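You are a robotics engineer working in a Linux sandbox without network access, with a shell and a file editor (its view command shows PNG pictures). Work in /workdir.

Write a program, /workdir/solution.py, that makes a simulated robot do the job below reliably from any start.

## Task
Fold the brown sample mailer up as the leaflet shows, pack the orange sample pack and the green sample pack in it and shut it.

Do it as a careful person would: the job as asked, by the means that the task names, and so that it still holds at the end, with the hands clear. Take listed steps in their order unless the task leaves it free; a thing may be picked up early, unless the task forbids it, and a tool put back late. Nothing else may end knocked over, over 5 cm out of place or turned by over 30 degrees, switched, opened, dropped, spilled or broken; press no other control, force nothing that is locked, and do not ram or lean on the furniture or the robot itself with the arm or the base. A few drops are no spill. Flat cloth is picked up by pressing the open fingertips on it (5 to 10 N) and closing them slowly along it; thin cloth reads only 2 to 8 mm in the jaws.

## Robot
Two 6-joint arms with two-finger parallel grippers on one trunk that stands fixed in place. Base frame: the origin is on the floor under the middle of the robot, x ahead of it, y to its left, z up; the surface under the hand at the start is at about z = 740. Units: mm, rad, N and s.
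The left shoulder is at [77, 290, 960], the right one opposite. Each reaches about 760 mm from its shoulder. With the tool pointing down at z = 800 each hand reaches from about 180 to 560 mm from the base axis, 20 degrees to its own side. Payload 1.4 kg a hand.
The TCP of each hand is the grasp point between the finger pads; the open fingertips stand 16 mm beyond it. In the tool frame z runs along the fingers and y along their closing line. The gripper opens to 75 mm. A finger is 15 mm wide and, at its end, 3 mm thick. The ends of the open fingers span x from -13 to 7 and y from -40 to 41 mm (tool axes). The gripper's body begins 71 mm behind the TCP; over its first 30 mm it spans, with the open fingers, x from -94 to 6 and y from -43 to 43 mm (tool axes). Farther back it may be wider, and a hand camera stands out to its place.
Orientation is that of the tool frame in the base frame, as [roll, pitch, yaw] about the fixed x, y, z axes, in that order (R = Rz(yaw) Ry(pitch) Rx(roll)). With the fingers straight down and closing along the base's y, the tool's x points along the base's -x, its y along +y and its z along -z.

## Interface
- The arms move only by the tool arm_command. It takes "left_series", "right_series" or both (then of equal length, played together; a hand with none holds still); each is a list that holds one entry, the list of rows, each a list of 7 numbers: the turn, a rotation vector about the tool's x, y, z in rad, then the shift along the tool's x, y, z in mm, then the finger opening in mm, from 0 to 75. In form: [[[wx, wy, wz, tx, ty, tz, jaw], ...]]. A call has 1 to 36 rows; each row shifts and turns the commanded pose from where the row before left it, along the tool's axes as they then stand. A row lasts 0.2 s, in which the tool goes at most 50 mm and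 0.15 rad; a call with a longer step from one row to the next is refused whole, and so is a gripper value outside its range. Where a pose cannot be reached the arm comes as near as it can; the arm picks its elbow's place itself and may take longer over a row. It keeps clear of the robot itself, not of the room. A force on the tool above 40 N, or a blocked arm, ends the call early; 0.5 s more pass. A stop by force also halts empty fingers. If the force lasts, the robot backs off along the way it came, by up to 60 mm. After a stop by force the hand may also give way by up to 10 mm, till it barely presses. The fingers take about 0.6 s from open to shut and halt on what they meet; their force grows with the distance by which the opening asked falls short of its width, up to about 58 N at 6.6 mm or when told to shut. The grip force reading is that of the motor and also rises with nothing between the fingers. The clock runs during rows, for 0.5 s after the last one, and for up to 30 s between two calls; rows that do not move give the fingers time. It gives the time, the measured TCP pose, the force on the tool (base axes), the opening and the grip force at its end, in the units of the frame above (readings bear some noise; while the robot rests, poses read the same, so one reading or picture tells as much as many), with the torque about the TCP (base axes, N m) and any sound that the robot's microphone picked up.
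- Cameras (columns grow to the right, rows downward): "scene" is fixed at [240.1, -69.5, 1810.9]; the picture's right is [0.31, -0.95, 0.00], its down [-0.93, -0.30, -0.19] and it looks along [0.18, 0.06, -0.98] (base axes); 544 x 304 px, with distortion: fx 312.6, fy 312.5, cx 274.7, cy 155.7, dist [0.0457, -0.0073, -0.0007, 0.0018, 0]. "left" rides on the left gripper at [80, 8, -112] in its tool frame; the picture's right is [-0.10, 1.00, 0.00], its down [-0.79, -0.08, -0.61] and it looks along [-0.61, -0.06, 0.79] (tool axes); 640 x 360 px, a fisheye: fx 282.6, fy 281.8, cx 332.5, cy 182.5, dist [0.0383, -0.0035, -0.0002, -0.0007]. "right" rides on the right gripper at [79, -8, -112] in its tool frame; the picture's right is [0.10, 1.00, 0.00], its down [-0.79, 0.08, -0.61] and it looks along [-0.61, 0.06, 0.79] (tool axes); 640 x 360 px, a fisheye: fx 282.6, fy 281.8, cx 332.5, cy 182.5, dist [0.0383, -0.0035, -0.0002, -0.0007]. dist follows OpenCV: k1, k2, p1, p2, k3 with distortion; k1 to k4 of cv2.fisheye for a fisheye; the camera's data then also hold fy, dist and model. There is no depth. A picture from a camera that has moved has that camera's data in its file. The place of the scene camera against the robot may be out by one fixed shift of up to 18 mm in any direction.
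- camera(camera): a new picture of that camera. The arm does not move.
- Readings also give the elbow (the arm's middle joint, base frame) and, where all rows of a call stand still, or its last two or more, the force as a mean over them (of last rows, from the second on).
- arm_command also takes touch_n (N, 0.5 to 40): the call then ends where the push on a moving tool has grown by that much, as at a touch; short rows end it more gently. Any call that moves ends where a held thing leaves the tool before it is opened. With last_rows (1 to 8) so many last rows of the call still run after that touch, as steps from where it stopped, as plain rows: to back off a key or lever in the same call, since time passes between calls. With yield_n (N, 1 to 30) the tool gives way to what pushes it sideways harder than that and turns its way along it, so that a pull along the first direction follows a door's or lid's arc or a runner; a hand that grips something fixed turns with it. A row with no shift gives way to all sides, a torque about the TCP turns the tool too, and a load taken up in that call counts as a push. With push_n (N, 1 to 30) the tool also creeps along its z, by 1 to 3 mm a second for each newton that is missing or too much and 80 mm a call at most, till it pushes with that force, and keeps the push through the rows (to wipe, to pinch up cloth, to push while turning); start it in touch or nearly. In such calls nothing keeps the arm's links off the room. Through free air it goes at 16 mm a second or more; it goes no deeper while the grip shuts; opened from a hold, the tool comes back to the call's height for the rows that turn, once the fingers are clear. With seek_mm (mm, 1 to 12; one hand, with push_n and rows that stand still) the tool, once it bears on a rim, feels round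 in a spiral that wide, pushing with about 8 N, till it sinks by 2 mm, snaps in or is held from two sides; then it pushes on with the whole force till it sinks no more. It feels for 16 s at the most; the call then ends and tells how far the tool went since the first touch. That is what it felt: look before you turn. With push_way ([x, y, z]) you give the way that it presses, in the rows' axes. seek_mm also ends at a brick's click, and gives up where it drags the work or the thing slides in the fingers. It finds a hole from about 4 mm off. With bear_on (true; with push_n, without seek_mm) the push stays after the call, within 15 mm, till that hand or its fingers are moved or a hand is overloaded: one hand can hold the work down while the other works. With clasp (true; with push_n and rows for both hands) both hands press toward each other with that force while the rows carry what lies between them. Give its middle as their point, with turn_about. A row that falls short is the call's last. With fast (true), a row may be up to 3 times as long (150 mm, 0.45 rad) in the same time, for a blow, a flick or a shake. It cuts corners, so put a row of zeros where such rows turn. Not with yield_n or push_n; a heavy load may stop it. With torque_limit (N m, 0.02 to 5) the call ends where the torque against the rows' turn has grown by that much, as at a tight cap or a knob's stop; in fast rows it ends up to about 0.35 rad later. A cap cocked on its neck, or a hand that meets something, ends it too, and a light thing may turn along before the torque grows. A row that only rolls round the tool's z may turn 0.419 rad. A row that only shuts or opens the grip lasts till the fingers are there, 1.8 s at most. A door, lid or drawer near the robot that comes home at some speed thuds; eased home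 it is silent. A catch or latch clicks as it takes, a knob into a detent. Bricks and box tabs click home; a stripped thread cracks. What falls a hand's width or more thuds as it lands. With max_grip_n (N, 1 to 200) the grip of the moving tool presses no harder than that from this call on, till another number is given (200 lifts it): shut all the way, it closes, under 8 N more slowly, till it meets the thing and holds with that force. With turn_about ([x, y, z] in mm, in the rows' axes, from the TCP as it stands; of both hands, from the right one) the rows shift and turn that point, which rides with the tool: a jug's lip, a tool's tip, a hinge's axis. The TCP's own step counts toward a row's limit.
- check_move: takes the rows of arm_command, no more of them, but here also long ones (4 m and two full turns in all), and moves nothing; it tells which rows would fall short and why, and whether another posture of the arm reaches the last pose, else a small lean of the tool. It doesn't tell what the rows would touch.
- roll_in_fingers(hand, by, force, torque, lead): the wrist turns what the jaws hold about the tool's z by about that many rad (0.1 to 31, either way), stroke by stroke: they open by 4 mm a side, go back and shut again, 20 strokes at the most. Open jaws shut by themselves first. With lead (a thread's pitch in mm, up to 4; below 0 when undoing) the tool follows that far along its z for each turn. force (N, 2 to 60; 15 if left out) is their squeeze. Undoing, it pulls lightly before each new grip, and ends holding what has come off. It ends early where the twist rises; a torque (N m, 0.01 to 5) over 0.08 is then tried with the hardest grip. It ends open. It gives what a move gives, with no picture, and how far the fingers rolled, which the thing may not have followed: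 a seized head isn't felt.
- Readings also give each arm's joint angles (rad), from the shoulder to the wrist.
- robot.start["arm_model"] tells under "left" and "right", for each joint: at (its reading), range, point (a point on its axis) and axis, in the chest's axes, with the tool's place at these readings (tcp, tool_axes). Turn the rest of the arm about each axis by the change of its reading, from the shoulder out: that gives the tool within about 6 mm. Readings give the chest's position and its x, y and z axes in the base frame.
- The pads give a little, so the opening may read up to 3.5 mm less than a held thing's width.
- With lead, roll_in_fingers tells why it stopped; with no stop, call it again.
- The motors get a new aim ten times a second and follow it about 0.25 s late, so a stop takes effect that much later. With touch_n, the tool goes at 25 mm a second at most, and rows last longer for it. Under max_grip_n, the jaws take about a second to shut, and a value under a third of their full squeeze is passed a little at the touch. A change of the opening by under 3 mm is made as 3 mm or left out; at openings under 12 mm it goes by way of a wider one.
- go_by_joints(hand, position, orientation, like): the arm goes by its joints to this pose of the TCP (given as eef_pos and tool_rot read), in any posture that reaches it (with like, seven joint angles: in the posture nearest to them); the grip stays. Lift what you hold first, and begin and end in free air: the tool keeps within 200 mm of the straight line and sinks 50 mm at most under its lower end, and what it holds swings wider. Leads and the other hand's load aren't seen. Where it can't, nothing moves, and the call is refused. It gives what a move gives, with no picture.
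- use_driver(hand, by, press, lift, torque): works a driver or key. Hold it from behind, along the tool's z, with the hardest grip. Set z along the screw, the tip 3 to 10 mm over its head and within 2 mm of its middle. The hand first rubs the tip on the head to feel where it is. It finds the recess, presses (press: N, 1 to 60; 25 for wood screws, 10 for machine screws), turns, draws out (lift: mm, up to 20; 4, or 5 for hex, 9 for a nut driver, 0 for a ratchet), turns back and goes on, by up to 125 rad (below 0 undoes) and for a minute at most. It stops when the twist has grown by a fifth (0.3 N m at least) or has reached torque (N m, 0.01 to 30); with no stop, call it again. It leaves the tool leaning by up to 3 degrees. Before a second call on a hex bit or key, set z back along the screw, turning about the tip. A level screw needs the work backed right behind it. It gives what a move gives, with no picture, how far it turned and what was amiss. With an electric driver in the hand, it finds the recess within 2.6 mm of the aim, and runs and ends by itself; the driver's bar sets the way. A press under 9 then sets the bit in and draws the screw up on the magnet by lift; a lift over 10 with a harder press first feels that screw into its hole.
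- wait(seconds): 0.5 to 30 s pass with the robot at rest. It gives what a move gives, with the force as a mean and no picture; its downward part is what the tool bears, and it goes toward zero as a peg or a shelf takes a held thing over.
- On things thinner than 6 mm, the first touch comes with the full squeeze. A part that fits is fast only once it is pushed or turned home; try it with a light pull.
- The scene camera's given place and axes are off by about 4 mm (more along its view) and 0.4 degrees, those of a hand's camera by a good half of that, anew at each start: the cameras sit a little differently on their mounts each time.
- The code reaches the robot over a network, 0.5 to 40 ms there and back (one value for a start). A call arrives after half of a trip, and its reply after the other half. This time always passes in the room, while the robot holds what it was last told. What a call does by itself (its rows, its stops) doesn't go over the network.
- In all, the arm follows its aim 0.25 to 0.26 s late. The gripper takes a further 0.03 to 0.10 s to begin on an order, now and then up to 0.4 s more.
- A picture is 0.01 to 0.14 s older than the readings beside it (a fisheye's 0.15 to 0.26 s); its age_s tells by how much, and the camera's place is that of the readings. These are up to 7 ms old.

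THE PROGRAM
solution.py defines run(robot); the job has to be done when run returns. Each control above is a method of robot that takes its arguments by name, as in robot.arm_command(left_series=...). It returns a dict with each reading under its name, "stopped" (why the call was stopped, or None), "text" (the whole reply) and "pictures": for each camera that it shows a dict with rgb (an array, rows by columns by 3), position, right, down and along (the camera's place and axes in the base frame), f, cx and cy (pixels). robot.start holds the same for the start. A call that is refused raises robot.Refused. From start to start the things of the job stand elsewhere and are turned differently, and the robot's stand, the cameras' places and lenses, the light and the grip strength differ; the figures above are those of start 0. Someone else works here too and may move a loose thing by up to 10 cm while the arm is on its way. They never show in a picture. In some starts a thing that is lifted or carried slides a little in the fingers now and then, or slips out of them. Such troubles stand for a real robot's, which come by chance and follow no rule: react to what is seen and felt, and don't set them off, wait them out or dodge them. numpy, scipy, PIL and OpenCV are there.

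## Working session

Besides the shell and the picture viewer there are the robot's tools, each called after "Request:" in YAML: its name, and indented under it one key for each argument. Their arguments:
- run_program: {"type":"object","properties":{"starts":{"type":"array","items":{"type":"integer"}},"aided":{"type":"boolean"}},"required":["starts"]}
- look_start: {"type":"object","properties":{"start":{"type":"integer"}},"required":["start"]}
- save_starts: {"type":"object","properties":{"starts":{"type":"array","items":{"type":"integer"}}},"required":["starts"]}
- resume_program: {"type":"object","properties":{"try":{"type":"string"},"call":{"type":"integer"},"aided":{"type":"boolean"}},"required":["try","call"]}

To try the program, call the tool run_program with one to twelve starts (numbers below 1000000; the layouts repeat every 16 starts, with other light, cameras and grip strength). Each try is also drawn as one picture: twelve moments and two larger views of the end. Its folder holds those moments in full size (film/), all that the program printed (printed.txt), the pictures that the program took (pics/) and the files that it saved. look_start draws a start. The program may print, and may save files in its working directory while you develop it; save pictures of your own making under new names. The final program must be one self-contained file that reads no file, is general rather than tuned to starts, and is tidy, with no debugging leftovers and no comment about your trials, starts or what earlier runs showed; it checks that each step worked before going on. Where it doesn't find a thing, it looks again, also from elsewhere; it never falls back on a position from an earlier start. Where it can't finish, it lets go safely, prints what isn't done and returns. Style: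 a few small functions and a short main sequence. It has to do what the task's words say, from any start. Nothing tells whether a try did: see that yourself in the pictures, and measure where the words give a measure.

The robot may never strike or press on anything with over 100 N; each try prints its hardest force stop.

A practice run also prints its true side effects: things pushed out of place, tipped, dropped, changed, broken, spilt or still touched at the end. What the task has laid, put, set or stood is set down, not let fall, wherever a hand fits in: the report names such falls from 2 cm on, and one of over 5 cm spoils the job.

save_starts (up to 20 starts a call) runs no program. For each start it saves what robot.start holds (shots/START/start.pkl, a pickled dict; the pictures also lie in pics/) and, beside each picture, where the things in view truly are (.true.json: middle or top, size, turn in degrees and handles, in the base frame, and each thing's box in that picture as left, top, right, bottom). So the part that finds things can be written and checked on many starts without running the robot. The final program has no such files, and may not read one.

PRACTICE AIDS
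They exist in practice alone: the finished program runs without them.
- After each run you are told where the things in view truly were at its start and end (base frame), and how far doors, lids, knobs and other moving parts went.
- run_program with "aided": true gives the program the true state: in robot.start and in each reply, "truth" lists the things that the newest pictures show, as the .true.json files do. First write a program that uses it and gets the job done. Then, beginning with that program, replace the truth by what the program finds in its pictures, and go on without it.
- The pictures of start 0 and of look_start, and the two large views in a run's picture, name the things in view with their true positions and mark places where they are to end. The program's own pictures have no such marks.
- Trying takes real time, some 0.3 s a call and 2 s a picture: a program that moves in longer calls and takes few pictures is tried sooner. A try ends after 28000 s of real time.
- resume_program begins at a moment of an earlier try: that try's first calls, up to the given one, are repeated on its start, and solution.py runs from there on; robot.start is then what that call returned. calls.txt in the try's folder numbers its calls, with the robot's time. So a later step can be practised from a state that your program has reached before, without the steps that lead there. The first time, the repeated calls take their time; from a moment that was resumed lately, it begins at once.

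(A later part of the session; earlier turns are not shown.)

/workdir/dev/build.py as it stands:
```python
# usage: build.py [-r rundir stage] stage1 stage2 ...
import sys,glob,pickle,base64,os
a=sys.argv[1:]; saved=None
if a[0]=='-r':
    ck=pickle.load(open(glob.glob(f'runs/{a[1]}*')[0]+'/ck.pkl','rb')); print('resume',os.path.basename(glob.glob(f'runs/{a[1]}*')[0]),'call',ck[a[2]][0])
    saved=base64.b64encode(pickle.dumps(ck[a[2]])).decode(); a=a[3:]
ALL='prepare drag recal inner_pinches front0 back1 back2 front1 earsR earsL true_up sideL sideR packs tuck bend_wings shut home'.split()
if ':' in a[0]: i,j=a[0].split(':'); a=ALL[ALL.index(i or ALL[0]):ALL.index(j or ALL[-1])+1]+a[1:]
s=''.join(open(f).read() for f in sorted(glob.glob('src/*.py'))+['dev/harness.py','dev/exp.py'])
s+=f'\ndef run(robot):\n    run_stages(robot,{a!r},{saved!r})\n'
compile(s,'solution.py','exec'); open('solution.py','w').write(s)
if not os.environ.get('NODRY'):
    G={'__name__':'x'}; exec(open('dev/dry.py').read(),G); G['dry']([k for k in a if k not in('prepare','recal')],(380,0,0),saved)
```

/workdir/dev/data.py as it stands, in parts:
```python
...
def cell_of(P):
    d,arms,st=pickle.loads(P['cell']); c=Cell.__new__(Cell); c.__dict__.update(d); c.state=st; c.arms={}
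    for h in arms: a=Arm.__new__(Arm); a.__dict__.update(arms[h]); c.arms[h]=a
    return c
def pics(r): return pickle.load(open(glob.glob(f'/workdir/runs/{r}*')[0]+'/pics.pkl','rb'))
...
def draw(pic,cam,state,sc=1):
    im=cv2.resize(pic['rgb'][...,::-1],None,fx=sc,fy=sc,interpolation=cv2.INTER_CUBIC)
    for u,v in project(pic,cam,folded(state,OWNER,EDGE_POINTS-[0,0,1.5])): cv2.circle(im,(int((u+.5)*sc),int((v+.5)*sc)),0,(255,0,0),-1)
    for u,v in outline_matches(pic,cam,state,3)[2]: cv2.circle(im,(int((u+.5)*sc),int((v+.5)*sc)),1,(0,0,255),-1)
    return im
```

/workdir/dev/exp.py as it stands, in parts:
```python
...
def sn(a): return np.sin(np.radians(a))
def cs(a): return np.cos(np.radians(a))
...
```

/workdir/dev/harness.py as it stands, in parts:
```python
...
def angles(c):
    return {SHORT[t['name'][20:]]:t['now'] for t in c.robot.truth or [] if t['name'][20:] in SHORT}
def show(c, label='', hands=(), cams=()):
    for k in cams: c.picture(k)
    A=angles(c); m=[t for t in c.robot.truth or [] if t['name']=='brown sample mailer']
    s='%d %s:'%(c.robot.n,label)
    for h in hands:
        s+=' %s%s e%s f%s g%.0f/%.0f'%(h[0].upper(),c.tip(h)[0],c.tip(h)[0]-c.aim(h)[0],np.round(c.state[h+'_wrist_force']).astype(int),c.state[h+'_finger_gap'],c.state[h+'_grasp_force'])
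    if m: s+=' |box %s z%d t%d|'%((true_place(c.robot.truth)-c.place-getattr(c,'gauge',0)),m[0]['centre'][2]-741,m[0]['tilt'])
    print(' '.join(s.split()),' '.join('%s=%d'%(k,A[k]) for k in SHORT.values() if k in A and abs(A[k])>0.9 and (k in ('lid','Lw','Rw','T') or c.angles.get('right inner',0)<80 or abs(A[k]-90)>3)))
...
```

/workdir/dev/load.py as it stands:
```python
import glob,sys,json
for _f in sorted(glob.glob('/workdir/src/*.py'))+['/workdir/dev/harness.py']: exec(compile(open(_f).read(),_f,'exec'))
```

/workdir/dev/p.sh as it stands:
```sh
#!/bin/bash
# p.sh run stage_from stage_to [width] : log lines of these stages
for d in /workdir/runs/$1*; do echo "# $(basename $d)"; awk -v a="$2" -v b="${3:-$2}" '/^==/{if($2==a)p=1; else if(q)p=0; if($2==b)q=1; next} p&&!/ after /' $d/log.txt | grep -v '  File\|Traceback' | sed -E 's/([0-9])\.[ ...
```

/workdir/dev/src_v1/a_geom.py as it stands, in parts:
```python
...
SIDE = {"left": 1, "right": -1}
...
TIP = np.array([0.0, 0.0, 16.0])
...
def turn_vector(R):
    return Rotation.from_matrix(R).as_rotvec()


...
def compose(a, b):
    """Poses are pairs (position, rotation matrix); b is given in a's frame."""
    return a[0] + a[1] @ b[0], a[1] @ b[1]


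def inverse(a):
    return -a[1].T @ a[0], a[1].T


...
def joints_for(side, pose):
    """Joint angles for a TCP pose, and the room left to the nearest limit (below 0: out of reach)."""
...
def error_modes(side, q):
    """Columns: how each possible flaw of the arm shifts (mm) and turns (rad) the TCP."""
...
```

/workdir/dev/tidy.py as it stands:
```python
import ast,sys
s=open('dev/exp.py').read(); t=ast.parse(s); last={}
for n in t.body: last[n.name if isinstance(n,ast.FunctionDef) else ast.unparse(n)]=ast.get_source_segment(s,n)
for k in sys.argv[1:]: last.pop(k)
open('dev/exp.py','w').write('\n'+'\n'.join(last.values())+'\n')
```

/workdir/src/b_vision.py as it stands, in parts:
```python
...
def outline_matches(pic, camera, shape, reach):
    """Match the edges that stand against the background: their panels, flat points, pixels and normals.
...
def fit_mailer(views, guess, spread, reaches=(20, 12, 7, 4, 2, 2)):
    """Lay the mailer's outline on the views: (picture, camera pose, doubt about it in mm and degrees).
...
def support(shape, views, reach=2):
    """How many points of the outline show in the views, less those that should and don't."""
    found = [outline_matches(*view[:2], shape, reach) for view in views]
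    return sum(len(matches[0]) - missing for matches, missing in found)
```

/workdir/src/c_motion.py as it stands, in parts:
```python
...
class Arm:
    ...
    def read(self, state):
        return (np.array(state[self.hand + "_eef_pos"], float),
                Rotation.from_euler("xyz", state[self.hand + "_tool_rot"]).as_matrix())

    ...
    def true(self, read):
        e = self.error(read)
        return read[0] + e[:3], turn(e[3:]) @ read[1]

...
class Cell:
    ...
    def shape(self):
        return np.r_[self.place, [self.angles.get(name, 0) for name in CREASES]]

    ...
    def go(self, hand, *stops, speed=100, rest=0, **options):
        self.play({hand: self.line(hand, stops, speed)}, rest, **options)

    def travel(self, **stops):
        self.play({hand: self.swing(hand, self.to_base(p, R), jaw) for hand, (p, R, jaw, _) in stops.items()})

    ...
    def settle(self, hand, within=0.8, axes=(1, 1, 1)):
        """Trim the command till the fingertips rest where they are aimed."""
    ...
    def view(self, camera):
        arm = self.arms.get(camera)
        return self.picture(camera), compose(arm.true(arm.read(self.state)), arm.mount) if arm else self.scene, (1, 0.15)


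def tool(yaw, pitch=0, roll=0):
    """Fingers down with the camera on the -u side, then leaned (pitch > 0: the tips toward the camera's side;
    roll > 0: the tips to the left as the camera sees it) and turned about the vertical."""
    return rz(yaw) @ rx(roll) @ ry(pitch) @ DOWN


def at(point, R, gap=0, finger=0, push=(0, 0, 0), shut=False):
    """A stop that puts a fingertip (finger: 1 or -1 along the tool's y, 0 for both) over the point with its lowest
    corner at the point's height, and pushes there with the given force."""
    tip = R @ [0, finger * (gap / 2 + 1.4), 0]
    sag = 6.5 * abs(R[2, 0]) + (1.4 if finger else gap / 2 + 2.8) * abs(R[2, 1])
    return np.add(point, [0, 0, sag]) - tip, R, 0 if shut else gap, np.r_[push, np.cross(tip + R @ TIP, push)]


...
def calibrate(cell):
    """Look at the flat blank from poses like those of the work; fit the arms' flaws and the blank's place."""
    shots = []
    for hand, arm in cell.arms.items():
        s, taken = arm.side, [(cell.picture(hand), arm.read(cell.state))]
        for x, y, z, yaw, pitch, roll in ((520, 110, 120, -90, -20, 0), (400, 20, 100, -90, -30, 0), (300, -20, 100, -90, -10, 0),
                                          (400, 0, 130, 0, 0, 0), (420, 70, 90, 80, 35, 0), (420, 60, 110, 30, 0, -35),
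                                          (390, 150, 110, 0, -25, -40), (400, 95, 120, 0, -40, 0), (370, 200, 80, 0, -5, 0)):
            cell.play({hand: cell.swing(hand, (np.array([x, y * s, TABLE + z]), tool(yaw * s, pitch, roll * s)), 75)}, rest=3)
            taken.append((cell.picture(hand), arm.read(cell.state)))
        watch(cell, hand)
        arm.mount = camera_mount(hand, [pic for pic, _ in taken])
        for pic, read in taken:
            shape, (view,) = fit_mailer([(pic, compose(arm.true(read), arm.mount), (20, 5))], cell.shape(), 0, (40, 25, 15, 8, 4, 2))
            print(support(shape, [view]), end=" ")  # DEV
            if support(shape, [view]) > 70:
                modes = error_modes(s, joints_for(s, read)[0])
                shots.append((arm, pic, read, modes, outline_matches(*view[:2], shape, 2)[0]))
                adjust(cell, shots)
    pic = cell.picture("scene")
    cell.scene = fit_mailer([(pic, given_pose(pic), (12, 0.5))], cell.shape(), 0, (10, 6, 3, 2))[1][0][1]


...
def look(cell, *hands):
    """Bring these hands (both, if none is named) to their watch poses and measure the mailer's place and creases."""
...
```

```bash
cd /workdir && dev/p.sh 100 prepare recal 150
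```

```text
# 100_start0
blank [305 5 0] 07
211 74 99 111 78 69 71 92 69 77 190 84 110 89 75 67 87 87 89 104 gauge [-0 -0 -0]
52 around: L[26 306 7] e[-1 -0 0] f[2 2 -2] g75/0 |[-0 -0 -0]| 
58 aside: L[65 447 76] e[2 2 3] f[2 -1 -2] g70/0 |[0 0 0]| 
68 around: R[91 -341 6] e[-2 -0 -1] f[3 0 -2] g75/0 |[-0 -0 -0]| 
74 aside: R[98 -378 72] e[3 1 0] f[0 0 -3] g70/0 |[-0 -0 -0]| 
79 down: L[-3 102 2] e[-4 2 -2] f[-4 2 7] g0/41 R[-4 -101 1] e[-3 -1 -3] f[-1 -1 10] g0/44 |[-0 0 -0]| 
80 dragged: L[-1 101 2] e[-10 0 -2] f[-5 2 5] g0/42 R[-13 -101 1] e[-21 -2 -2] f[-6 -2 8] g0/45 |[-16 -0 0]| 
85 LOOK [369 0 1] moved [-17 0 1] s646 err[0 -0 0] 
lag 22 20
88 down: L[-4 102 2] e[-4 2 -2] f[-1 0 6] g0/38 R[-6 -100 1] e[-5 -0 -3] f[0 0 14] g0/45 |[0 -0 0]| 
89 dragged: L[11 100 2] e[-11 1 -2] f[-5 0 7] g0/38 R[-3 -101 2] e[-22 -0 -2] f[-6 -1 8] g0/45 |[-1 -1 1]| 
94 LOOK [383 -1 2] moved [-3 -1 2] s649 err[0 -0 -0] 
lag 25 20
227 138 129 98 5 62 68 123 114 69 219 111 152 74 36 19 69 117 107 64 gauge [-0 -1 -0]
# 100_start10
blank [395 105 12] 06
184 109 89 55 73 141 96 86 56 -8 118 -3 48 68 47 22 93 70 123 114 gauge [7 2 -0]
52 around: L[110 363 6] e[-1 -0 -1] f[0 0 -1] g75/0 |[0 0 -0]| 
58 aside: L[63 338 72] e[3 0 -0] f[0 -1 -2] g70/0 |[0 0 -0]| 
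68 around: R[18 -292 6] e[-1 -0 -0] f[4 2 -2] g75/0 |[0 0 -0]| 
74 aside: R[-79 -478 72] e[2 -1 0] f[0 1 -2] g70/0 |[-0 -0 -0]| 
79 down: L[7 102 2] e[-4 3 -2] f[-2 2 10] g0/36 R[-16 -102 -1] e[-5 -2 -5] f[0 0 3] g0/33 |[0 0 0]| 
80 dragged: L[6 106 2] e[-7 15 -2] f[-4 5 8] g0/36 R[-16 -106 2] e[-3 1 -2] f[3 3 1] g0/33 |[10 14 8]| 
85 LOOK [396 15 9] moved [10 15 9] s447 err[0 -0 -0] 
lag 20 22
88 down: L[3 102 2] e[-3 2 -2] f[2 0 11] g0/36 R[-13 -101 0] e[-5 -2 -4] f[0 1 4] g0/34 |[0 -0 -0]| 
89 dragged: L[5 94 1] e[-8 13 -2] f[-4 4 7] g0/35 R[-25 -109 2] e[1 0 -1] f[4 2 0] g0/34 |[4 -4 2]| 
94 LOOK [390 -4 2] moved [4 -4 2] s357 err[0 0 -0] 
lag 17 25
97 down: L[-2 102 2] e[-4 2 -2] f[2 -1 12] g0/37 R[-8 -103 1] e[-6 -3 -3] f[-5 -2 4] g0/37 |[0 -0 -0]| 
98 dragged: L[-1 111 3] e[-3 -5 -1] f[2 -3 1] g0/37 R[-23 -91 2] e[1 -3 -2] f[4 1 0] g0/37 |[-2 6 -1]| 
103 LOOK [383 6 -2] moved [-3 6 -2] s401 err[1 0 -0] 
lag 13 19
106 down: L[-5 101 2] e[-3 1 -2] f[-1 1 9] g0/33 R[-4 -104 1] e[-5 -4 -3] f[0 -1 3] g0/38 |[0 0 -0]| 
107 dragged: L[-5 97 2] e[-4 10 -2] f[-2 5 6] g0/33 R[8 -115 1] e[-6 -1 -3] f[-4 -1 2] g0/38 |[-0 -2 -0]| 
112 LOOK [385 -3 -1] moved [-1 -3 -1] s456 err[0 0 -0] 
lag 11 19
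197 117 141 101 -35 54 9 89 114 49 138 48 64 50 -7 82 22 89 86 16 gauge [8 5 -0]
# 100_start6
blank [460 -90 -57] 05
176 108 39 69 128 56 100 131 94 84 82 38 69 91 105 98 94 74 103 76 gauge [14 2 1]
50 around: L[-396 187 7] e[-1 -0 -0] f[3 0 -1] g75/0 |[0 0 0]| 
56 aside: L[-492 229 73] e[0 2 0] f[0 -1 -3] g70/0 |[0 0 0]| 
64 around: R[200 -196 6] e[0 -0 -1] f[3 -1 -1] g75/0 |[0 0 0]| 
70 aside: R[228 -178 75] e[2 2 2] f[1 0 -3] g70/0 |[0 0 0]| 
75 down: L[-51 86 1] e[-3 -1 -3] f[4 -3 10] g0/43 R[49 -92 2] e[0 -4 -2] f[2 1 7] g0/43 |[0 -0 -0]| 
76 dragged: L[-45 89 3] e[10 -3 -0] f[3 -1 3] g0/43 R[47 -89 1] e[-4 -9 -2] f[-4 -3 3] g0/43 |[10 -14 -21]| 
SEARCH -886
81 LOOK [398 -12 -21] moved [12 -12 -21] s576 err[-1 -1 -0] 
lag 25 25
84 down: L[-22 97 2] e[-3 -0 -2] f[2 -1 9] g0/43 R[17 -101 2] e[-0 -3 -2] f[-2 1 5] g0/44 |[-1 -1 -0]| 
85 dragged: L[-34 102 4] e[8 -2 -0] f[5 -2 2] g0/43 R[30 -94 1] e[-10 -7 -2] f[-5 -3 6] g0/42 |[1 1 -3]| 
90 LOOK [388 3 -3] moved [2 3 -3] s504 err[-1 -2 0] 
lag 25 25
93 down: L[-6 100 2] e[-3 0 -2] f[2 -2 11] g0/40 R[0 -103 2] e[-1 -3 -2] f[0 2 10] g0/40 |[-1 -1 -0]| 
94 dragged: L[-18 93 3] e[8 2 -0] f[4 -1 2] g0/40 R[15 -114 2] e[-7 0 -2] f[-5 -2 3] g0/40 |[-4 -6 1]| 
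99 LOOK [382 -5 2] moved [-4 -5 2] s492 err[-1 -1 -0] 
lag 19 23
102 down: L[-2 102 2] e[-3 2 -1] f[-2 0 8] g0/41 R[-4 -102 2] e[-2 -2 -2] f[-2 0 4] g0/43 |[-0 -1 -0]| 
103 dragged: L[6 110 3] e[-11 -0 -1] f[-5 0 4] g0/41 R[-3 -87 2] e[-2 -10 -2] f[-3 -4 4] g0/43 |[3 4 -1]| 
108 LOOK [391 5 -1] moved [5 5 -1] s537 err[-1 -1 -0] 
lag 14 19
206 141 112 98 7 78 31 87 86 47 189 102 49 78 -69 50 65 74 58 8 gauge [13 -2 -0]
```

```bash
cd /workdir && cat dev/data.py; cat dev/calerr.py | head -40
```

```text
exec(open('/workdir/dev/load.py').read()); exec(open('/workdir/dev/harness.py').read())
import sys,glob
def cell_of(P):
    d,arms,st=pickle.loads(P['cell']); c=Cell.__new__(Cell); c.__dict__.update(d); c.state=st; c.arms={}
    for h in arms: a=Arm.__new__(Arm); a.__dict__.update(arms[h]); c.arms[h]=a
    return c
def pics(r): return pickle.load(open(glob.glob(f'/workdir/runs/{r}*')[0]+'/pics.pkl','rb'))
def key(n):
    w=n.split(); return {'front':'F','back':'B','tuck':'T'}.get(n,n) if len(w)==1 else w[0][0].upper()+{'front':'Fe','back':'Be','wing':'w','outer':'o','rim':'t','inner':'i'}[w[1]]
def looks(r):
    A={}; grp=[]
    for P in pics(r):
        A.update({SHORT[t['name'][20:]]:t['now'] for t in P['truth'] or [] if t['name'][20:] in SHORT})
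        c=cell_of(P)
        if getattr(c,'free',None):
            grp.append(P)
            if P['cam']=='scene':
                T=list({t['name']:t for Q in grp for t in Q['truth']}.values())
                yield c,grp,np.r_[true_place(T),[A.get(key(n),0) for n in CREASES]]; grp=[]
def draw(pic,cam,state,sc=1):
    im=cv2.resize(pic['rgb'][...,::-1],None,fx=sc,fy=sc,interpolation=cv2.INTER_CUBIC)
    for u,v in project(pic,cam,folded(state,OWNER,EDGE_POINTS-[0,0,1.5])): cv2.circle(im,(int((u+.5)*sc),int((v+.5)*sc)),0,(255,0,0),-1)
    for u,v in outline_matches(pic,cam,state,3)[2]: cv2.circle(im,(int((u+.5)*sc),int((v+.5)*sc)),1,(0,0,255),-1)
    return im
exec(open('/workdir/dev/data.py').read())
pts,nr=edge_samples([OUTLINE]+SLOTS); k=abs(pts[:,1])<165; pts,nr=pts[k],nr[k]
lo,hi=int(sys.argv[1]),int(sys.argv[2])
for r in sys.argv[3:]:
  for P in pics(r):
    if P['cam']=='scene' or not lo<=P['n']<=hi or not any(t['name']=='brown sample mailer' for t in P['truth']): continue
    c=cell_of(P); a=c.arms[P['cam']]; F=c.frame(true_place(P['truth'])); T=compose(inverse(F),a.true(a.read(c.state)))
    if T[0][2]>200 and len(sys.argv)>4: continue
    pose,m=fit_camera(P['pic'],compose(T,a.mount),pts,nr,(15,8,4,2)); T2=compose(pose,inverse(a.mount))
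    print(r,P['n'],P['cam'][0],(T[0]+T[1]@TIP).round(),'true-model tip',T2[0]+T2[1]@TIP-T[0]-T[1]@TIP,'rot',np.degrees(turn_vector(T2[1]@T[1].T)),len(m[0]))
```

```bash
cd /workdir && sed -i 's/outline_matches(pic,cam,state,3)\[2\]/outline_matches(pic,cam,state,2)[0][2]/' dev/data.py && cat > dev/calview.py <<'E'
exec(open('/workdir/dev/data.py').read())
r,lo,hi=sys.argv[1],int(sys.argv[2]),int(sys.argv[3]); ims=[]
Ps=pics(r); last=cell_of(Ps[-1])
for P in Ps:
    if P['cam']=='scene' or not lo<=P['n']<=hi: continue
    c=cell_of(P); a=last.arms[P['cam']]; pic=P['pic']; cam=compose(a.true(a.read(c.state)),a.mount)
    shape,(v,)=fit_mailer([(pic,cam,(20,5))],last.shape(),0,(8,4,2,2))
    m,miss=outline_matches(*v[:2],shape,2); T=compose(cam,inverse(a.mount)); T2=compose(v[1],inverse(a.mount))
    print(P['n'],len(m[0]),miss,T2[0]+T2[1]@TIP-T[0]-T[1]@TIP,np.degrees(turn_vector(T2[1]@T[1].T)))
    ims.append(draw(pic,v[1],shape))
ims=ims[1:7]
cv2.imwrite('v/a.png',np.vstack([np.hstack(ims[i:i+2]) for i in range(0,6,2)]))
E
python3 dev/calview.py 100_start6 130 151
```

```text
130 276 89 [ 1.  -0.4 -1.4] [0.3 0.1 0.1]
132 205 105 [-0.6 -0.5  0.3] [ 0.3 -0.   0.1]
134 162 86 [-0.5 -0.5 -0.7] [ 0.2 -0.  -0.1]
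136 141 56 [ 0.5 -1.3  0.1] [0.4 0.2 0.3]
138 112 158 [ 1.2  0.1 -0.1] [0.5 0.  0.3]
140 139 96 [-1.3 -0.1 -0.8] [-0.1  0.4  0.4]
142 172 75 [ 1.9 -1.2  0.3] [ 0.  -0.1 -0.2]
144 177 100 [-0.4  0.9  1.4] [-0.   0.3 -0.4]
146 165 88 [1.4 1.6 0.5] [0.4 0.2 0.1]
148 159 115 [ 1.3  0.7 -0.5] [ 0.2  0.1 -0. ]
```

View /workdir/v/a.png

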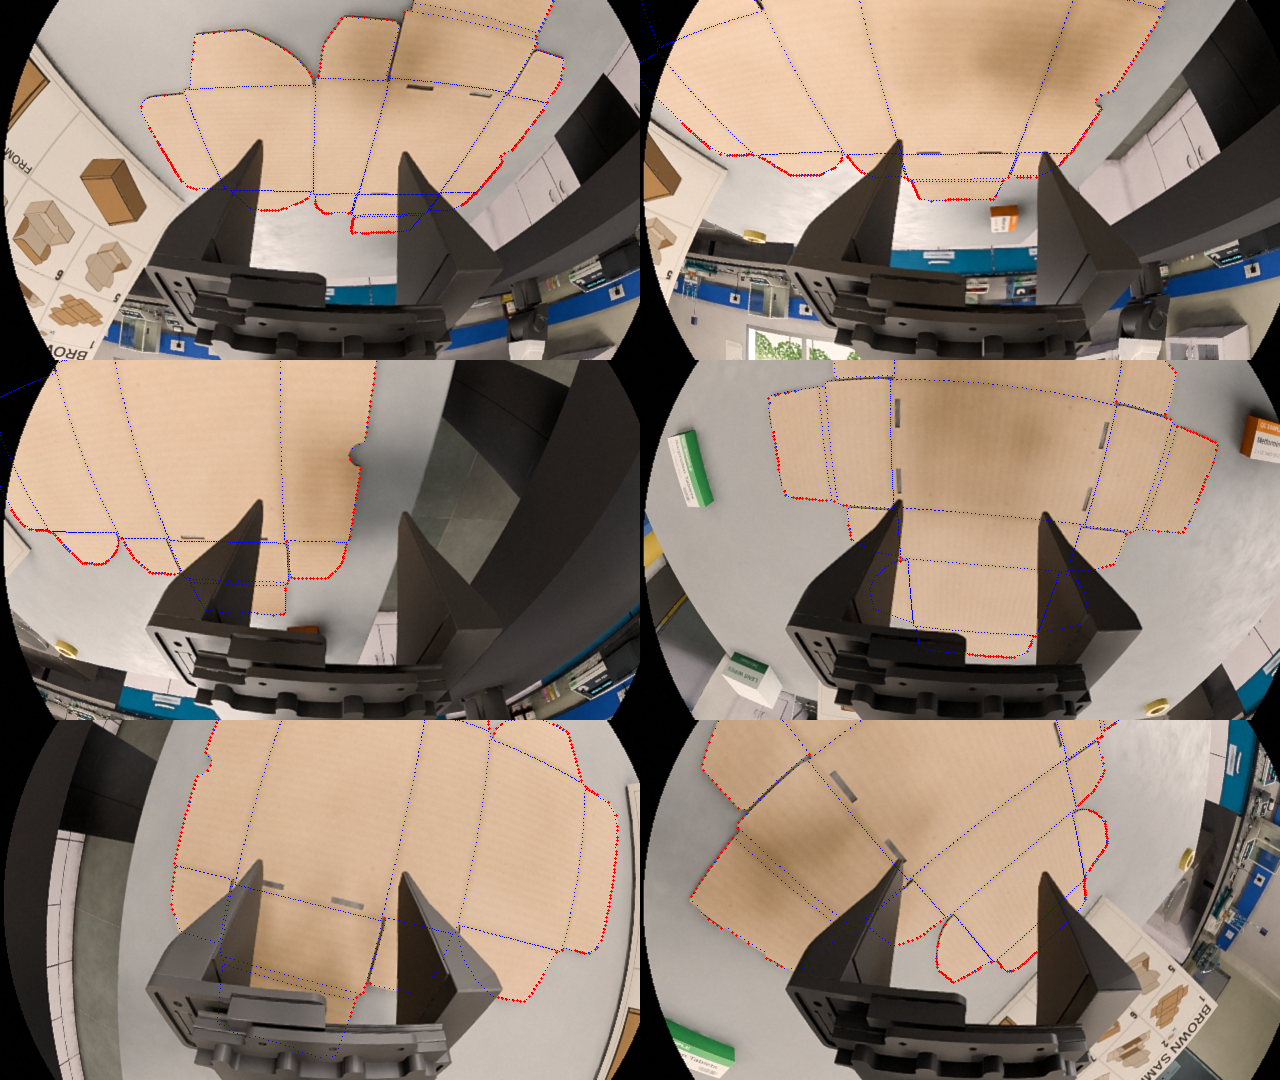

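```bash
cd /workdir && python3 - <<'E'
s=open('src/c_motion.py').read()
s=s.replace('''            print(support(shape, [view]), end=" ")  # DEV
            if support(shape, [view]) > 70:
                modes = error_modes(s, joints_for(s, read)[0])
                shots.append((arm, pic, read, modes, outline_matches(*view[:2], shape, 2)[0]))
''','''            matches = outline_matches(*view[:2], shape, 2)[0]
            print(len(matches[0]), end=" ")  # DEV
            if len(matches[0]) > 90:
                shots.append((arm, pic, read, error_modes(s, joints_for(s, read)[0]), matches))
''')
open('src/c_motion.py','w').write(s)
E
dev/p.sh 099 inner_pinches front0 130 | grep -v LOOK
```

```text
# 099_start0
101 shut: L[-15 199 -1] e[-5 7 -3] f[0 0 28] g66/12 |[0 1 -0]| 
103 rolled: L[-14 187 20] e[-4 -2 -4] f[-1 -2 29] g61/11 |[0 0 -0]| Lt=2 Li=42
107 up: L[-11 198 73] e[-1 0 0] f[0 -1 -2] g75/0 |[0 2 -0]| Li=15
120 shut: R[-16 -199 -3] e[-6 -6 -5] f[0 -5 31] g67/12 |[0 0 -0]| Li=15
122 rolled: R[-15 -177 12] e[-5 12 -12] f[-3 6 25] g37/0 |[0 -3 -0]| Li=15 Ri=2
126 up: R[-8 -198 73] e[1 -0 0] f[-1 -1 -1] g75/0 |[0 -12 -0]| Li=15 Ri=2
140 shut: R[-95 28 -4] e[-8 -6 -7] f[-3 -3 32] g66/12 |[-1 0 -0]| Li=15 Ri=2
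142 rolled: R[-79 31 18] e[2 -3 -9] f[3 -2 28] g59/14 |[-0 0 -0]| Li=15 Ri=2 F=46
146 up: R[-96 33 72] e[-3 -1 -1] f[3 3 0] g75/0 |[-1 0 -0]| Li=15 Ri=2 F=20
# 099_start10
116 shut: L[-14 197 -3] e[-4 4 -5] f[0 0 28] g69/7 |[-0 0 0]| 
118 rolled: L[-14 183 16] e[-4 -6 -8] f[0 -4 29] g62/11 |[-0 0 0]| Lt=3 Li=40
122 up: L[-8 200 73] e[1 2 0] f[1 0 -2] g75/0 |[-0 5 0]| Li=16
135 shut: R[-14 -208 -4] e[-4 -15 -6] f[0 0 25] g42/7 |[-0 0 0]| Li=16
137 rolled: R[-19 -177 2] e[-9 12 -23] f[-2 -3 6] g1/0 |[-4 6 -1]| Li=16
141 up: R[-11 -198 71] e[-1 -0 -1] f[4 1 -1] g75/0 |[-3 8 -2]| Li=16
155 shut: R[-103 28 -6] e[-16 -6 -9] f[2 0 27] g56/7 |[0 -0 -0]| Li=16
157 rolled: R[-70 31 1] e[11 -3 -26] f[0 2 12] g0/2 |[-2 -1 0]| Li=16
161 up: R[-96 34 74] e[-3 -0 0] f[2 4 0] g75/0 |[-0 -1 0]| Li=16
# 099_start6
144 shut: L[-12 198 -2] e[-2 6 -5] f[1 -1 24] g69/9 |[1 -3 0]| 
146 rolled: L[-12 186 19] e[-2 -3 -5] f[0 -2 28] g64/8 |[1 -3 0]| Lt=2 Li=40
150 up: L[-9 201 73] e[0 3 0] f[1 0 -2] g75/0 |[1 -4 0]| Li=15
163 shut: R[-14 -195 -3] e[-4 -2 -5] f[2 -1 23] g68/14 |[0 0 -0]| Li=15
165 rolled: R[-13 -180 15] e[-3 9 -10] f[0 4 24] g51/0 |[0 0 -0]| Li=15 Ri=8
169 up: R[-10 -198 72] e[-0 -0 -0] f[2 2 -2] g75/0 |[-0 -3 -0]| Li=15 Ri=8
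183 shut: R[-100 28 -7] e[-13 -6 -10] f[0 0 27] g68/12 |[4 0 -0]| Li=15 Ri=8
185 rolled: R[-81 30 18] e[0 -4 -9] f[2 2 26] g59/9 |[4 0 -0]| Li=15 Ri=8 F=45
189 up: R[-97 34 72] e[-5 -0 -1] f[2 3 -1] g75/0 |[4 1 -0]| Li=15 Ri=8 F=19
```

```bash
cd /workdir && cat >> dev/exp.py <<'E'
def pinch(c,h,name,crease,az,L,yaw,pitch,top,need,f=24):
    d=np.array([cs(az),sn(az),0]); s=int(np.sign(tool(yaw)[:,1]@d)); j=min(75,L+12); o=np.array([*crease,0.]); Z=np.array([0,0,1.])
    T=lambda r:tool(yaw,pitch-max(r,0)*0.3,s*r); R=T(-3)
    for _ in range(3):
        c.travel(**{h:at(o+d*(L+8)+80*Z,R,j,s)}); c.go(h,at(o+d*(L+8)+4*Z,R,j,s),max_grip_n=200); c.settle(h,1.0)
        c.go(h,at(o+d*(L+7),R,j,s),at(o+d*(L+1.5),R,j,s,-2*Z),speed=15); show(c,'edge',[h])
        c.go(h,at(o+d*(L-j-1.5)+3*Z,R,j,-s,-f*Z),speed=25); show(c,'down',[h])
        def P(r):
            b=np.interp(r,[0,top],[9,2]); p,R,_,load=at(o-d*(b+1.5)+3*Z,T(r),L+b-r/20,-s,-f*Z); return p,R,L+b-3-r/15,load
        c.go(h,(*P(-3)[:2],L+6,P(-3)[3]),rest=2,max_grip_n=16); show(c,'shut',[h])
        c.go(h,*[P(r) for r in np.linspace(0,top/2,4)],speed=40); show(c,'half',[h],[h])
        c.go(h,*[P(r) for r in np.linspace(top/2,top,4)],speed=40); show(c,'rolled',[h],[h]); p,Q,g,load=P(top)
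        c.go(h,(p,Q,g,load/3)); c.go(h,at(o-d*3+4*Z,Q,75,-s),rest=2,max_grip_n=200)
        c.go(h,at(o+d*L/2+70*Z,R,75)); c.angles[name]=need+3; look(c)
        if c.angles[name]>need: return
def inner_pinches(c):
    for h,s in SIDE.items(): pinch(c,h,h+' inner',(-10,168*s),90*s,59.8,0,-8,40,11)
def front0(c): pinch(c,'right','front',(-61.5,35),180,62.5,90,-14,45,17)
E
python3 dev/tidy.py; cat > dev/multi.py <<'E'
E
rm dev/multi.py; python3 dev/build.py -r 100_start10 look inner_pinches front0 | grep -E "resume|body|room|cam|arm|table|time"
```

```text
resume 100_start10 call 160
time 60
```

Request:
resume_program:
  try: "100_start10"
  call: 160
  aided: true

```text
start 10: the program ran to its end; ended at 308 s after 62 calls; force stops 0; side effects: none; picture: runs/101_start10/film.png
truly, at the start (base frame, mm): brown sample mailer middle [390.0, 101.0, 741.0], turned -78.0 degrees; orange sample pack middle [412.0, 478.0, 749.0], turned 130.0 degrees; brown sample mailer inside top [394.0, 102.0, 743.0], turned -78.0 degrees; green sample pack middle [466.0, -183.0, 749.0], turned 16.0 degrees; brown sample mailer right front ear middle [327.0, -39.0, 741.0], turned to -0.0 degrees (shut 90.0, open 0.0); brown sample mailer left outer wall middle [362.0, 228.0, 741.0], turned to 0.0 degrees (shut 90.0, open 0.0); brown sample mailer left wall top middle [355.0, 262.0, 741.0], turned to 0.0 degrees (shut 90.0, open 0.0); brown sample mailer left front ear middle [275.0, 200.0, 741.0], turned to -0.0 degrees (shut 90.0, open 0.0); brown sample mailer left inner wall middle [347.0, 295.0, 741.0], turned to 0.0 degrees (shut 90.0, open 0.0); brown sample mailer front wall middle [300.0, 81.0, 741.0], turned to 0.0 degrees (shut 90.0, open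 0.0); brown sample mailer right outer wall middle [419.0, -26.0, 741.0], turned to 0.0 degrees (shut 90.0, open 0.0); brown sample mailer right wall top middle [426.0, -60.0, 741.0], turned to 0.0 degrees (shut 90.0, open 0.0); brown sample mailer left back ear middle [454.0, 240.0, 741.0], turned to 0.0 degrees (shut 90.0, open 0.0); brown sample mailer right inner wall middle [433.0, -94.0, 741.0], turned to 0.0 degrees (shut 90.0, open 0.0); brown sample mailer back wall middle [481.0, 121.0, 741.0], turned to -0.0 degrees (shut 90.0, open 0.0); brown sample mailer right back ear middle [506.0, 1.0, 741.0], turned to 0.0 degrees (shut 90.0, open 0.0)
truly, at the end (base frame, mm): brown sample mailer middle [395.0, 2.0, 742.0], turned -90.0 degrees; orange sample pack middle [376.0, 442.0, 749.0], turned 0.0 degrees; brown sample mailer inside top [399.0, 2.0, 743.0], turned -90.0 degrees; green sample pack middle [402.0, -377.0, 749.0], turned 0.0 degrees; brown sample mailer right inner wall middle [393.0, -196.0, 750.0], turned to 17.1 degrees (shut 90.0, open 0.0); brown sample mailer left inner wall middle [396.0, 200.0, 751.0], turned to 19.0 degrees (shut 90.0, open 0.0); brown sample mailer right wall top middle [394.0, -163.0, 742.0], turned to -1.0 degrees (shut 90.0, open 0.0); brown sample mailer left wall top middle [396.0, 167.0, 742.0], turned to -0.7 degrees (shut 90.0, open 0.0); brown sample mailer right outer wall middle [394.0, -128.0, 742.0], turned to 0.1 degrees (shut 90.0, open 0.0); brown sample mailer left outer wall middle [395.0, 132.0, 742.0], turned to 0.1 degrees (shut 90.0, open 0.0); brown sample mailer right front ear middle [304.0, -119.0, 752.0], turned to 0.0 degrees (shut 90.0, open 0.0); brown sample mailer right back ear middle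 [485.0, -121.0, 742.0], turned to 0.0 degrees (shut 90.0, open 0.0); brown sample mailer left front ear middle [305.0, 125.0, 752.0], turned to 0.0 degrees (shut 90.0, open 0.0); brown sample mailer left back ear middle [487.0, 124.0, 742.0], turned to 0.0 degrees (shut 90.0, open 0.0); brown sample mailer right lid wing middle [579.0, -109.0, 742.0], turned to 0.0 degrees (shut 90.0, open 0.0); brown sample mailer left lid wing middle [581.0, 112.0, 742.0], turned to 0.0 degrees (shut 90.0, open 0.0)
truly, parts that move: brown sample mailer right front ear turns from 90 (shut) to 0 (open) degrees: -0 at the start, -0 to -0 on the way, 0 at the end; brown sample mailer left outer wall turns from 90 (shut) to 0 (open) degrees: 0 at the start, -0.1 to 0.1 on the way, 0.1 at the end; brown sample mailer left wall top turns from 90 (shut) to 0 (open) degrees: 0 at the start, -0.7 to 9.8 on the way, -0.7 at the end; brown sample mailer left front ear turns from 90 (shut) to 0 (open) degrees: -0 at the start, -0 to -0 on the way, 0 at the end; brown sample mailer left inner wall turns from 90 (shut) to 0 (open) degrees: 0 at the start, -0.1 to 45 on the way, 19 at the end; brown sample mailer front wall turns from 90 (shut) to 0 (open) degrees: 0 at the start, 0 to 47.3 on the way, 20.3 at the end; brown sample mailer right outer wall turns from 90 (shut) to 0 (open) degrees: 0 at the start, -0.1 to 0.1 on the way, 0.1 at the end; brown sample mailer right wall top turns from 90 (shut) to 0 (open) degrees: 0 at the start, -1.1 to 10.8 on the way, -1 at the end
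x [-1.9 -0.9 0.1] z1 t0| Li=19 Rt=-1 Ri=17 F=47
221 LOOK [386.  -2.  -0.] moved [-1.  1. -0.] s375 err[ 0.6 -1.3  0.4] F=21 Li=18 Ri=16
222 after front0: |box [ 0.6 -1.3 0.4] z1 t0| Li=19 Rt=-1 Ri=17
```

```bash
cd /workdir && dev/p.sh 101 inner_pinches front0 130
```

```text
# 101_start10
167 edge: L[-9 192 1] e[0 -0 -1] f[-3 2 1] g72/0 |[0 -1 0]| 
168 down: L[-13 195 -2] e[-3 3 -4] f[1 0 27] g71/0 |[0 -1 0]| 
169 shut: L[-13 196 -3] e[-3 3 -5] f[1 -3 27] g68/11 |[2 0 0]| 
171 half: L[-13 192 10] e[-3 -0 -5] f[0 1 24] g63/6 |[2 0 0]| Lt=9 Li=14
173 rolled: L[-11 185 18] e[-1 -3 -6] f[1 -3 27] g61/14 |[2 0 0]| Li=45
180 LOOK [387 -2 -0] moved [2 1 1] s495 err[-0 -1 0] Li=18
187 edge: R[-10 -192 2] e[-0 -0 -0] f[-3 -2 2] g72/0 |[0 -1 -0]| Li=19
188 down: R[-13 -197 -2] e[-3 -5 -4] f[2 3 29] g72/0 |[0 -1 -0]| Li=19
189 shut: R[-14 -198 -3] e[-4 -4 -5] f[0 2 27] g69/13 |[-0 -2 0]| Li=19
191 half: R[-14 -192 11] e[-4 -0 -5] f[0 0 26] g65/10 |[-0 -2 0]| Li=19 Rt=10 Ri=12
193 rolled: R[-13 -186 20] e[-3 2 -5] f[0 4 27] g61/14 |[-0 -2 0]| Li=19 Rt=1 Ri=43
200 LOOK [387 -3 -0] moved [-0 -1 -0] s538 err[-0 -0 0] Li=18 Ri=16
208 edge: R[-92 32 3] e[-5 -2 -0] f[-4 -4 4] g75/0 |[0 -0 -0]| Li=19 Rt=-1 Ri=17
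209 down: R[-99 26 -5] e[-12 -8 -8] f[0 2 29] g75/0 |[0 -0 -0]| Li=19 Rt=-1 Ri=17
210 shut: R[-101 27 -5] e[-13 -8 -8] f[-1 0 30] g70/5 |[-2 -0 0]| Li=19 Rt=-1 Ri=17
212 half: R[-91 28 12] e[-4 -6 -6] f[0 0 26] g66/12 |[-2 -0 0]| Li=19 Rt=-1 Ri=17 F=26
214 rolled: R[-85 29 20] e[-4 -5 -8] f[0 0 24] g59/9 |[-1 -0 0]| Li=19 Rt=-1 Ri=17 F=47
221 LOOK [386 -2 -0] moved [-1 1 -0] s375 err[0 -1 0] F=21 Li=18 Ri=16
```

```bash
cd /workdir && dev/p.sh 099_start0 back1 sideL 150 | sed -E 's/ Li=1[0-9]//; s/ Ri=[0-9]+//'; dev/p.sh 099_start6 front1 front1 150
```

```text
# 099_start0
152 seesaw: R[-76 -21 10] e[-8 -6 -3] f[-3 -5 29] g75/0 |[-1 -1 0] z11 t10| F=9
156 deep: L[193 68 65] e[-0 0 -1] f[5 -1 -4] g26/0 |[-2 -1 0] z16 t14| F=13
159 held: R[-52 -24 0] e[-11 -9 -4] f[0 -4 28] g20/0 |[-3 -0 0]| F=12 B=19 lid=7 Lw=7
162 top: L[81 66 143] e[5 -2 2] f[-3 0 1] g15/1 |[-3 -0 0]| F=12 B=74 lid=7 Lw=1
164 grip: L[77 66 141] e[1 -1 1] f[-4 0 2] g2/58 |[-3 -0 0]| F=12 B=75 lid=11 Lw=1
88:-8/6 98:6/4 108:7/6 118:-6/8 128:-2/6 138:1/5 148:5/6 158:7/8 164:3/12 164:3/13 164:3/15 164:2/16 164:2/17 
179 over: L[9 66 93] e[-5 -1 -1] f[6 3 24] g2/58 |[-3 -0 0]| F=12 B=161 LBe=-78 RBe=-78 lid=-83
182 dwelt: L[11 65 96] e[-2 -2 1] f[3 5 19] g2/58 |[-3 -0 -0]| F=12 B=161 LBe=-78 RBe=-78 lid=-83
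186 out: L[87 176 145] e[-1 -1 0] f[3 1 -3] g60/0 |[-1 -1 -1]| F=12 B=89 LBe=-45 RBe=-45 Lw=1
192 LOOK: |[-1 -2 -1]| LBe=-45 RBe=-45 lid=-40 Lw=1
195 hold: L[7 50 -3] e[-13 5 -10] f[0 2 27] g0/45 |[-0 0 -0]| F=12 B=89 LBe=-45 RBe=-45 lid=-40 Lw=1
198 over: R[-26 -25 38] e[0 -0 0] f[-8 -1 5] g0/44 |[0 0 -0]| F=136 B=89 LFe=-2 RFe=-2 LBe=-45 RBe=-45 lid=-40 Lw=1
14 13 12 12 12 12 11 10 11 10 9 9 8 8 7 5 6 6 7 5 219 pressed: R[-51 -28 10] e[-33 -3 -14] f[-5 2 15] g0/44 |[0 0 -0]| F=140 B=89 LFe=-17 RFe=-1
222 dwelt: R[-49 -30 13] e[-32 -5 -11] f[-4 2 1] g0/45 |[4 0 1]| F=113 B=88 LFe=-12 RFe=-12 LBe=-45 lid=-40 Lw=1
225 out: R[-74 -23 101] e[3 2 1] f[0 0 -1] g0/45 |[6 -0 3]| F=86 B=88 LFe=-12 RFe=-12 LBe=-45 RBe=-45 lid=-40 Lw=1
230 LOOK: |[6 -0 3]| F=86 B=88 LFe=-12 RFe=-12 LBe=-45 RBe=-45 lid=-40 Lw=1
235 ear: R[-41 -61 11] e[2 -1 -0] f[4 0 -2] g0/44 |[0 0 0]| F=81 B=88 LFe=-12 RFe=160 LBe=-45 RBe=-45 Lw=1
238 out: |[0 0 0]| F=80 B=88 LFe=-12 RFe=94 LBe=-45 RBe=-45 Lw=1
242 LOOK: |[0 0 0]| F=80 B=88 LFe=-12 RFe=94 LBe=-45 RBe=-45 lid=-40 Lw=1
247 ear: R[42 -59 12] e[-4 1 -0] f[-3 -1 3] g0/44 |[0 0 0]| F=80 B=82 LFe=-12 RFe=94 LBe=-45 RBe=152 lid=-41
250 out: |[0 -0 -0]| F=80 B=82 LFe=-12 RFe=94 LBe=-45 RBe=90
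256 LOOK: |[0 -0 -0]| LFe=-12 RFe=94 LBe=-45 RBe=90 Lw=1
258 hold: R[-11 -30 -2] e[-11 -5 -8] f[-2 -3 27] g0/44 |[-0 0 0]| F=80 B=82 LFe=-12 RFe=94 LBe=-45 RBe=90 lid=-41
262 LOOK: |[-0 0 0]| F=80 B=82 LFe=-12 RFe=94 LBe=-45 RBe=90 lid=-41
267 ear: L[-42 61 12] e[1 1 -0] f[3 1 -3] g0/43 |[0 0 -0]| F=80 B=82 LFe=157 RFe=94 LBe=-45 RBe=90 lid=-41
270 out: |[0 0 -0]| F=80 B=82 LFe=92 RFe=94 LBe=-45 RBe=90 lid=-41
274 LOOK: |[0 0 -0]| F=80 B=82 LFe=92 RFe=94 LBe=-45 RBe=90 lid=-41
279 ear: L[41 59 11] e[-5 -1 -2] f[-4 2 2] g0/39 |[0 0 0]| F=80 B=83 LFe=92 RFe=94 LBe=154 RBe=90 lid=-41 Lw=1
282 out: |[0 0 0]| F=80 B=83 LFe=92 RFe=94 LBe=91 RBe=90 Lw=1
287 LOOK: |[0 0 0]| F=80 B=83 LFe=92 RFe=94 LBe=91 RBe=90 lid=-41
293 square: L[1 70 58] e[-0 -1 1] f[1 4 14] g38/0 |[0 0 -0]| F=86 B=92 LFe=92 RFe=94 LBe=95 RBe=90 lid=-43 Lw=1
295 squared: L[1 170 114] e[1 0 -1] f[-1 0 -2] g0/45 |[0 0 -0]| F=86 B=90 LFe=92 RFe=94 LBe=91 RBe=90 Lw=1
299 LOOK: |[0 0 0]| F=86 B=90 LFe=92 RFe=94 LBe=91 RBe=90 lid=-43
309 eased: L[55 53 53] e[-0 -0 1] f[-5 1 2] g0/42 |[0 0 0]| F=86 B=81 LFe=92 RFe=94 LBe=91 RBe=90 lid=-43
314 LOOK: |[0 0 -0]| F=86 B=81 LFe=92 RFe=94 LBe=91 RBe=90 lid=-43
320 square: L[1 70 58] e[-0 -1 1] f[-1 4 15] g38/0 |[0 0 0]| F=86 B=92 LFe=92 RFe=94 LBe=97 RBe=90 lid=-43
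322 squared: L[3 170 115] e[3 0 0] f[0 0 -3] g0/44 |[0 0 0]| F=86 B=90 LFe=92 RFe=94 LBe=91 RBe=90
326 LOOK: |[0 0 0]| F=86 B=90 LFe=92 RFe=94 LBe=91 RBe=90 lid=-43
331 LOOK: |[0 0 0]| F=86 B=90 LFe=92 RFe=94 LBe=91 RBe=90 lid=-43
340 under: L[-5 222 3] e[-2 -0 -1] f[0 1 -1] g0/38 |[0 0 0]| F=86 B=90 LFe=92 RFe=94 LBe=91 RBe=90 lid=-43
342 up: L[12 107 110] e[-3 0 -3] f[-3 2 2] g0/38 |[0 0 0]| Lo=73 Lt=8 Li=31 F=86 B=90 LFe=92 RFe=94 LBe=91 RBe=90
344 260: L[26 94 31] e[6 -0 6] f[-6 5 11] g12/56 |[0 0 0]| Lo=90 Lt=439 F=86 B=90 LFe=90 RFe=94 LBe=90 RBe=90
19 27 28 350 pressed: L[25 94 12] e[1 3 1] f[-4 1 28] g19/1 |[0 0 0]| Lo=89 Lt=78 Li=91 F=86 B=90 LFe=89 RFe=94 LBe=89 RBe=90
352 j14: L[25 95 13] e[1 1 2] f[-5 -2 28] g16/23 |[0 0 0]| Lo=89 Lt=75 Li=95 F=86 B=90 LFe=89 RFe=94 LBe=89 RBe=90
354 j10: L[24 98 14] e[0 2 2] f[-3 -1 29] g12/21 |[0 0 0]| Lo=89 Lt=705 F=86 B=90 LFe=89 RFe=94 LBe=89 RBe=90
356 j14: L[24 94 13] e[0 0 1] f[-6 4 27] g15/1 |[0 0 0]| Lo=89 Lt=705 F=86 B=90 LFe=89 RFe=94 LBe=89 RBe=90
358 j10: L[25 97 13] e[1 1 1] f[-4 2 29] g11/12 |[0 0 0]| Lo=89 Lt=697 F=86 B=90 LFe=89 RFe=94 LBe=89 RBe=90
360 j14: L[24 95 12] e[0 1 1] f[-6 5 28] g14/2 |[0 0 0]| Lo=89 Lt=697 F=86 B=90 LFe=89 RFe=94 LBe=89 RBe=90
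 [call 362 stopped: stopped in row 2 (left hand): the force on the tool passed its]

# 099_start6
234 LOOK: |[-6 -3 0]| Li=15 Ri=8 LBe=-43 RBe=-43 lid=-40 Lw=1 T=-1
237 hold: L[7 52 -3] e[-12 7 -9] f[1 0 28] g0/39 |[0 0 0]| Li=15 F=11 B=88 LBe=-43 RBe=-43 lid=-40 Lw=1
240 over: R[-68 -49 18] e[-40 -24 -19] f[-15 -8 7] g0/43 |[39 9 15]| Li=15 F=26 B=84 LBe=-43 lid=-42 Lw=1
-5 242 pressed: R[-63 -54 0] e[-46 -29 -23] f[-13 -7 4] g0/43 |[45 12 19]| Li=15 F=9 B=84 LBe=-43 lid=-42 Lw=1
245 dwelt: R[-63 -54 0] e[-45 -29 -23] f[-10 -5 4] g0/43 |[45 12 19]| Li=15 F=8 B=84 LBe=-43 lid=-42 Lw=1
248 out: R[-76 -23 100] e[2 1 0] f[0 0 -2] g0/43 |[45 12 19]| Li=15 F=24 B=84 LBe=-43 RBe=-43 lid=-42 Lw=1
```

```bash
cd /workdir && for d in runs/0[6-9]*; do f=$d/log.txt; [ -f $f ] || f=$d/printed.txt; if grep -q "click" $f 2>/dev/null; then echo "# $d"; grep -B2 -A1 "click" $f | grep -v "^--" | sed -E 's/([0-9])\.[0-9]?/\1/g; s/\[ /[/g; s/ +\]/]/g; s/ +/ /g; s/\|box[^|]*\|//; s/ [LR][FB]e=[-0-9]+//g; s/ lid=.*//' | cut -c1-140; fi; done | tail -42
```

```text
# runs/078_start15
 [call 225 stopped: stopped in row 4 (left hand): the held thing left the tool; th]
227 pressed: L[25 96 8] e[1 0 -1] f[-10 -1 27] g9/44  Lo=89 Lt=74 Li=105 F=88 B=87
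 [call 228 heard: click, click]
 [call 228 heard: click, click]
229 pressed: L[22 93 5] e[-1 -0 -4] f[-4 2 28] g13/0  Lo=90 Lt=88 Li=91 F=88 B=87
# runs/079_start15
260 j14: R[28 -94 13] e[4 -0 1] f[-5 0 28] g17/20  Lo=89 Lt=89 Li=90 Ro=89 Rt=74 Ri=96 F=88 B=88
263 j10: R[27 -98 14] e[3 -2 2] f[3 5 20] g9/47  Lo=90 Lt=89 Li=90 Ro=89 Rt=72 Ri=107 B=87 Lw=1
 [call 264 heard: click, click]
265 j14: R[26 -93 12] e[2 0 1] f[-1 -2 24] g14/1  Lo=90 Lt=89 Li=90 Ro=89 Rt=88 Ri=91 B=88 Lw=1
```

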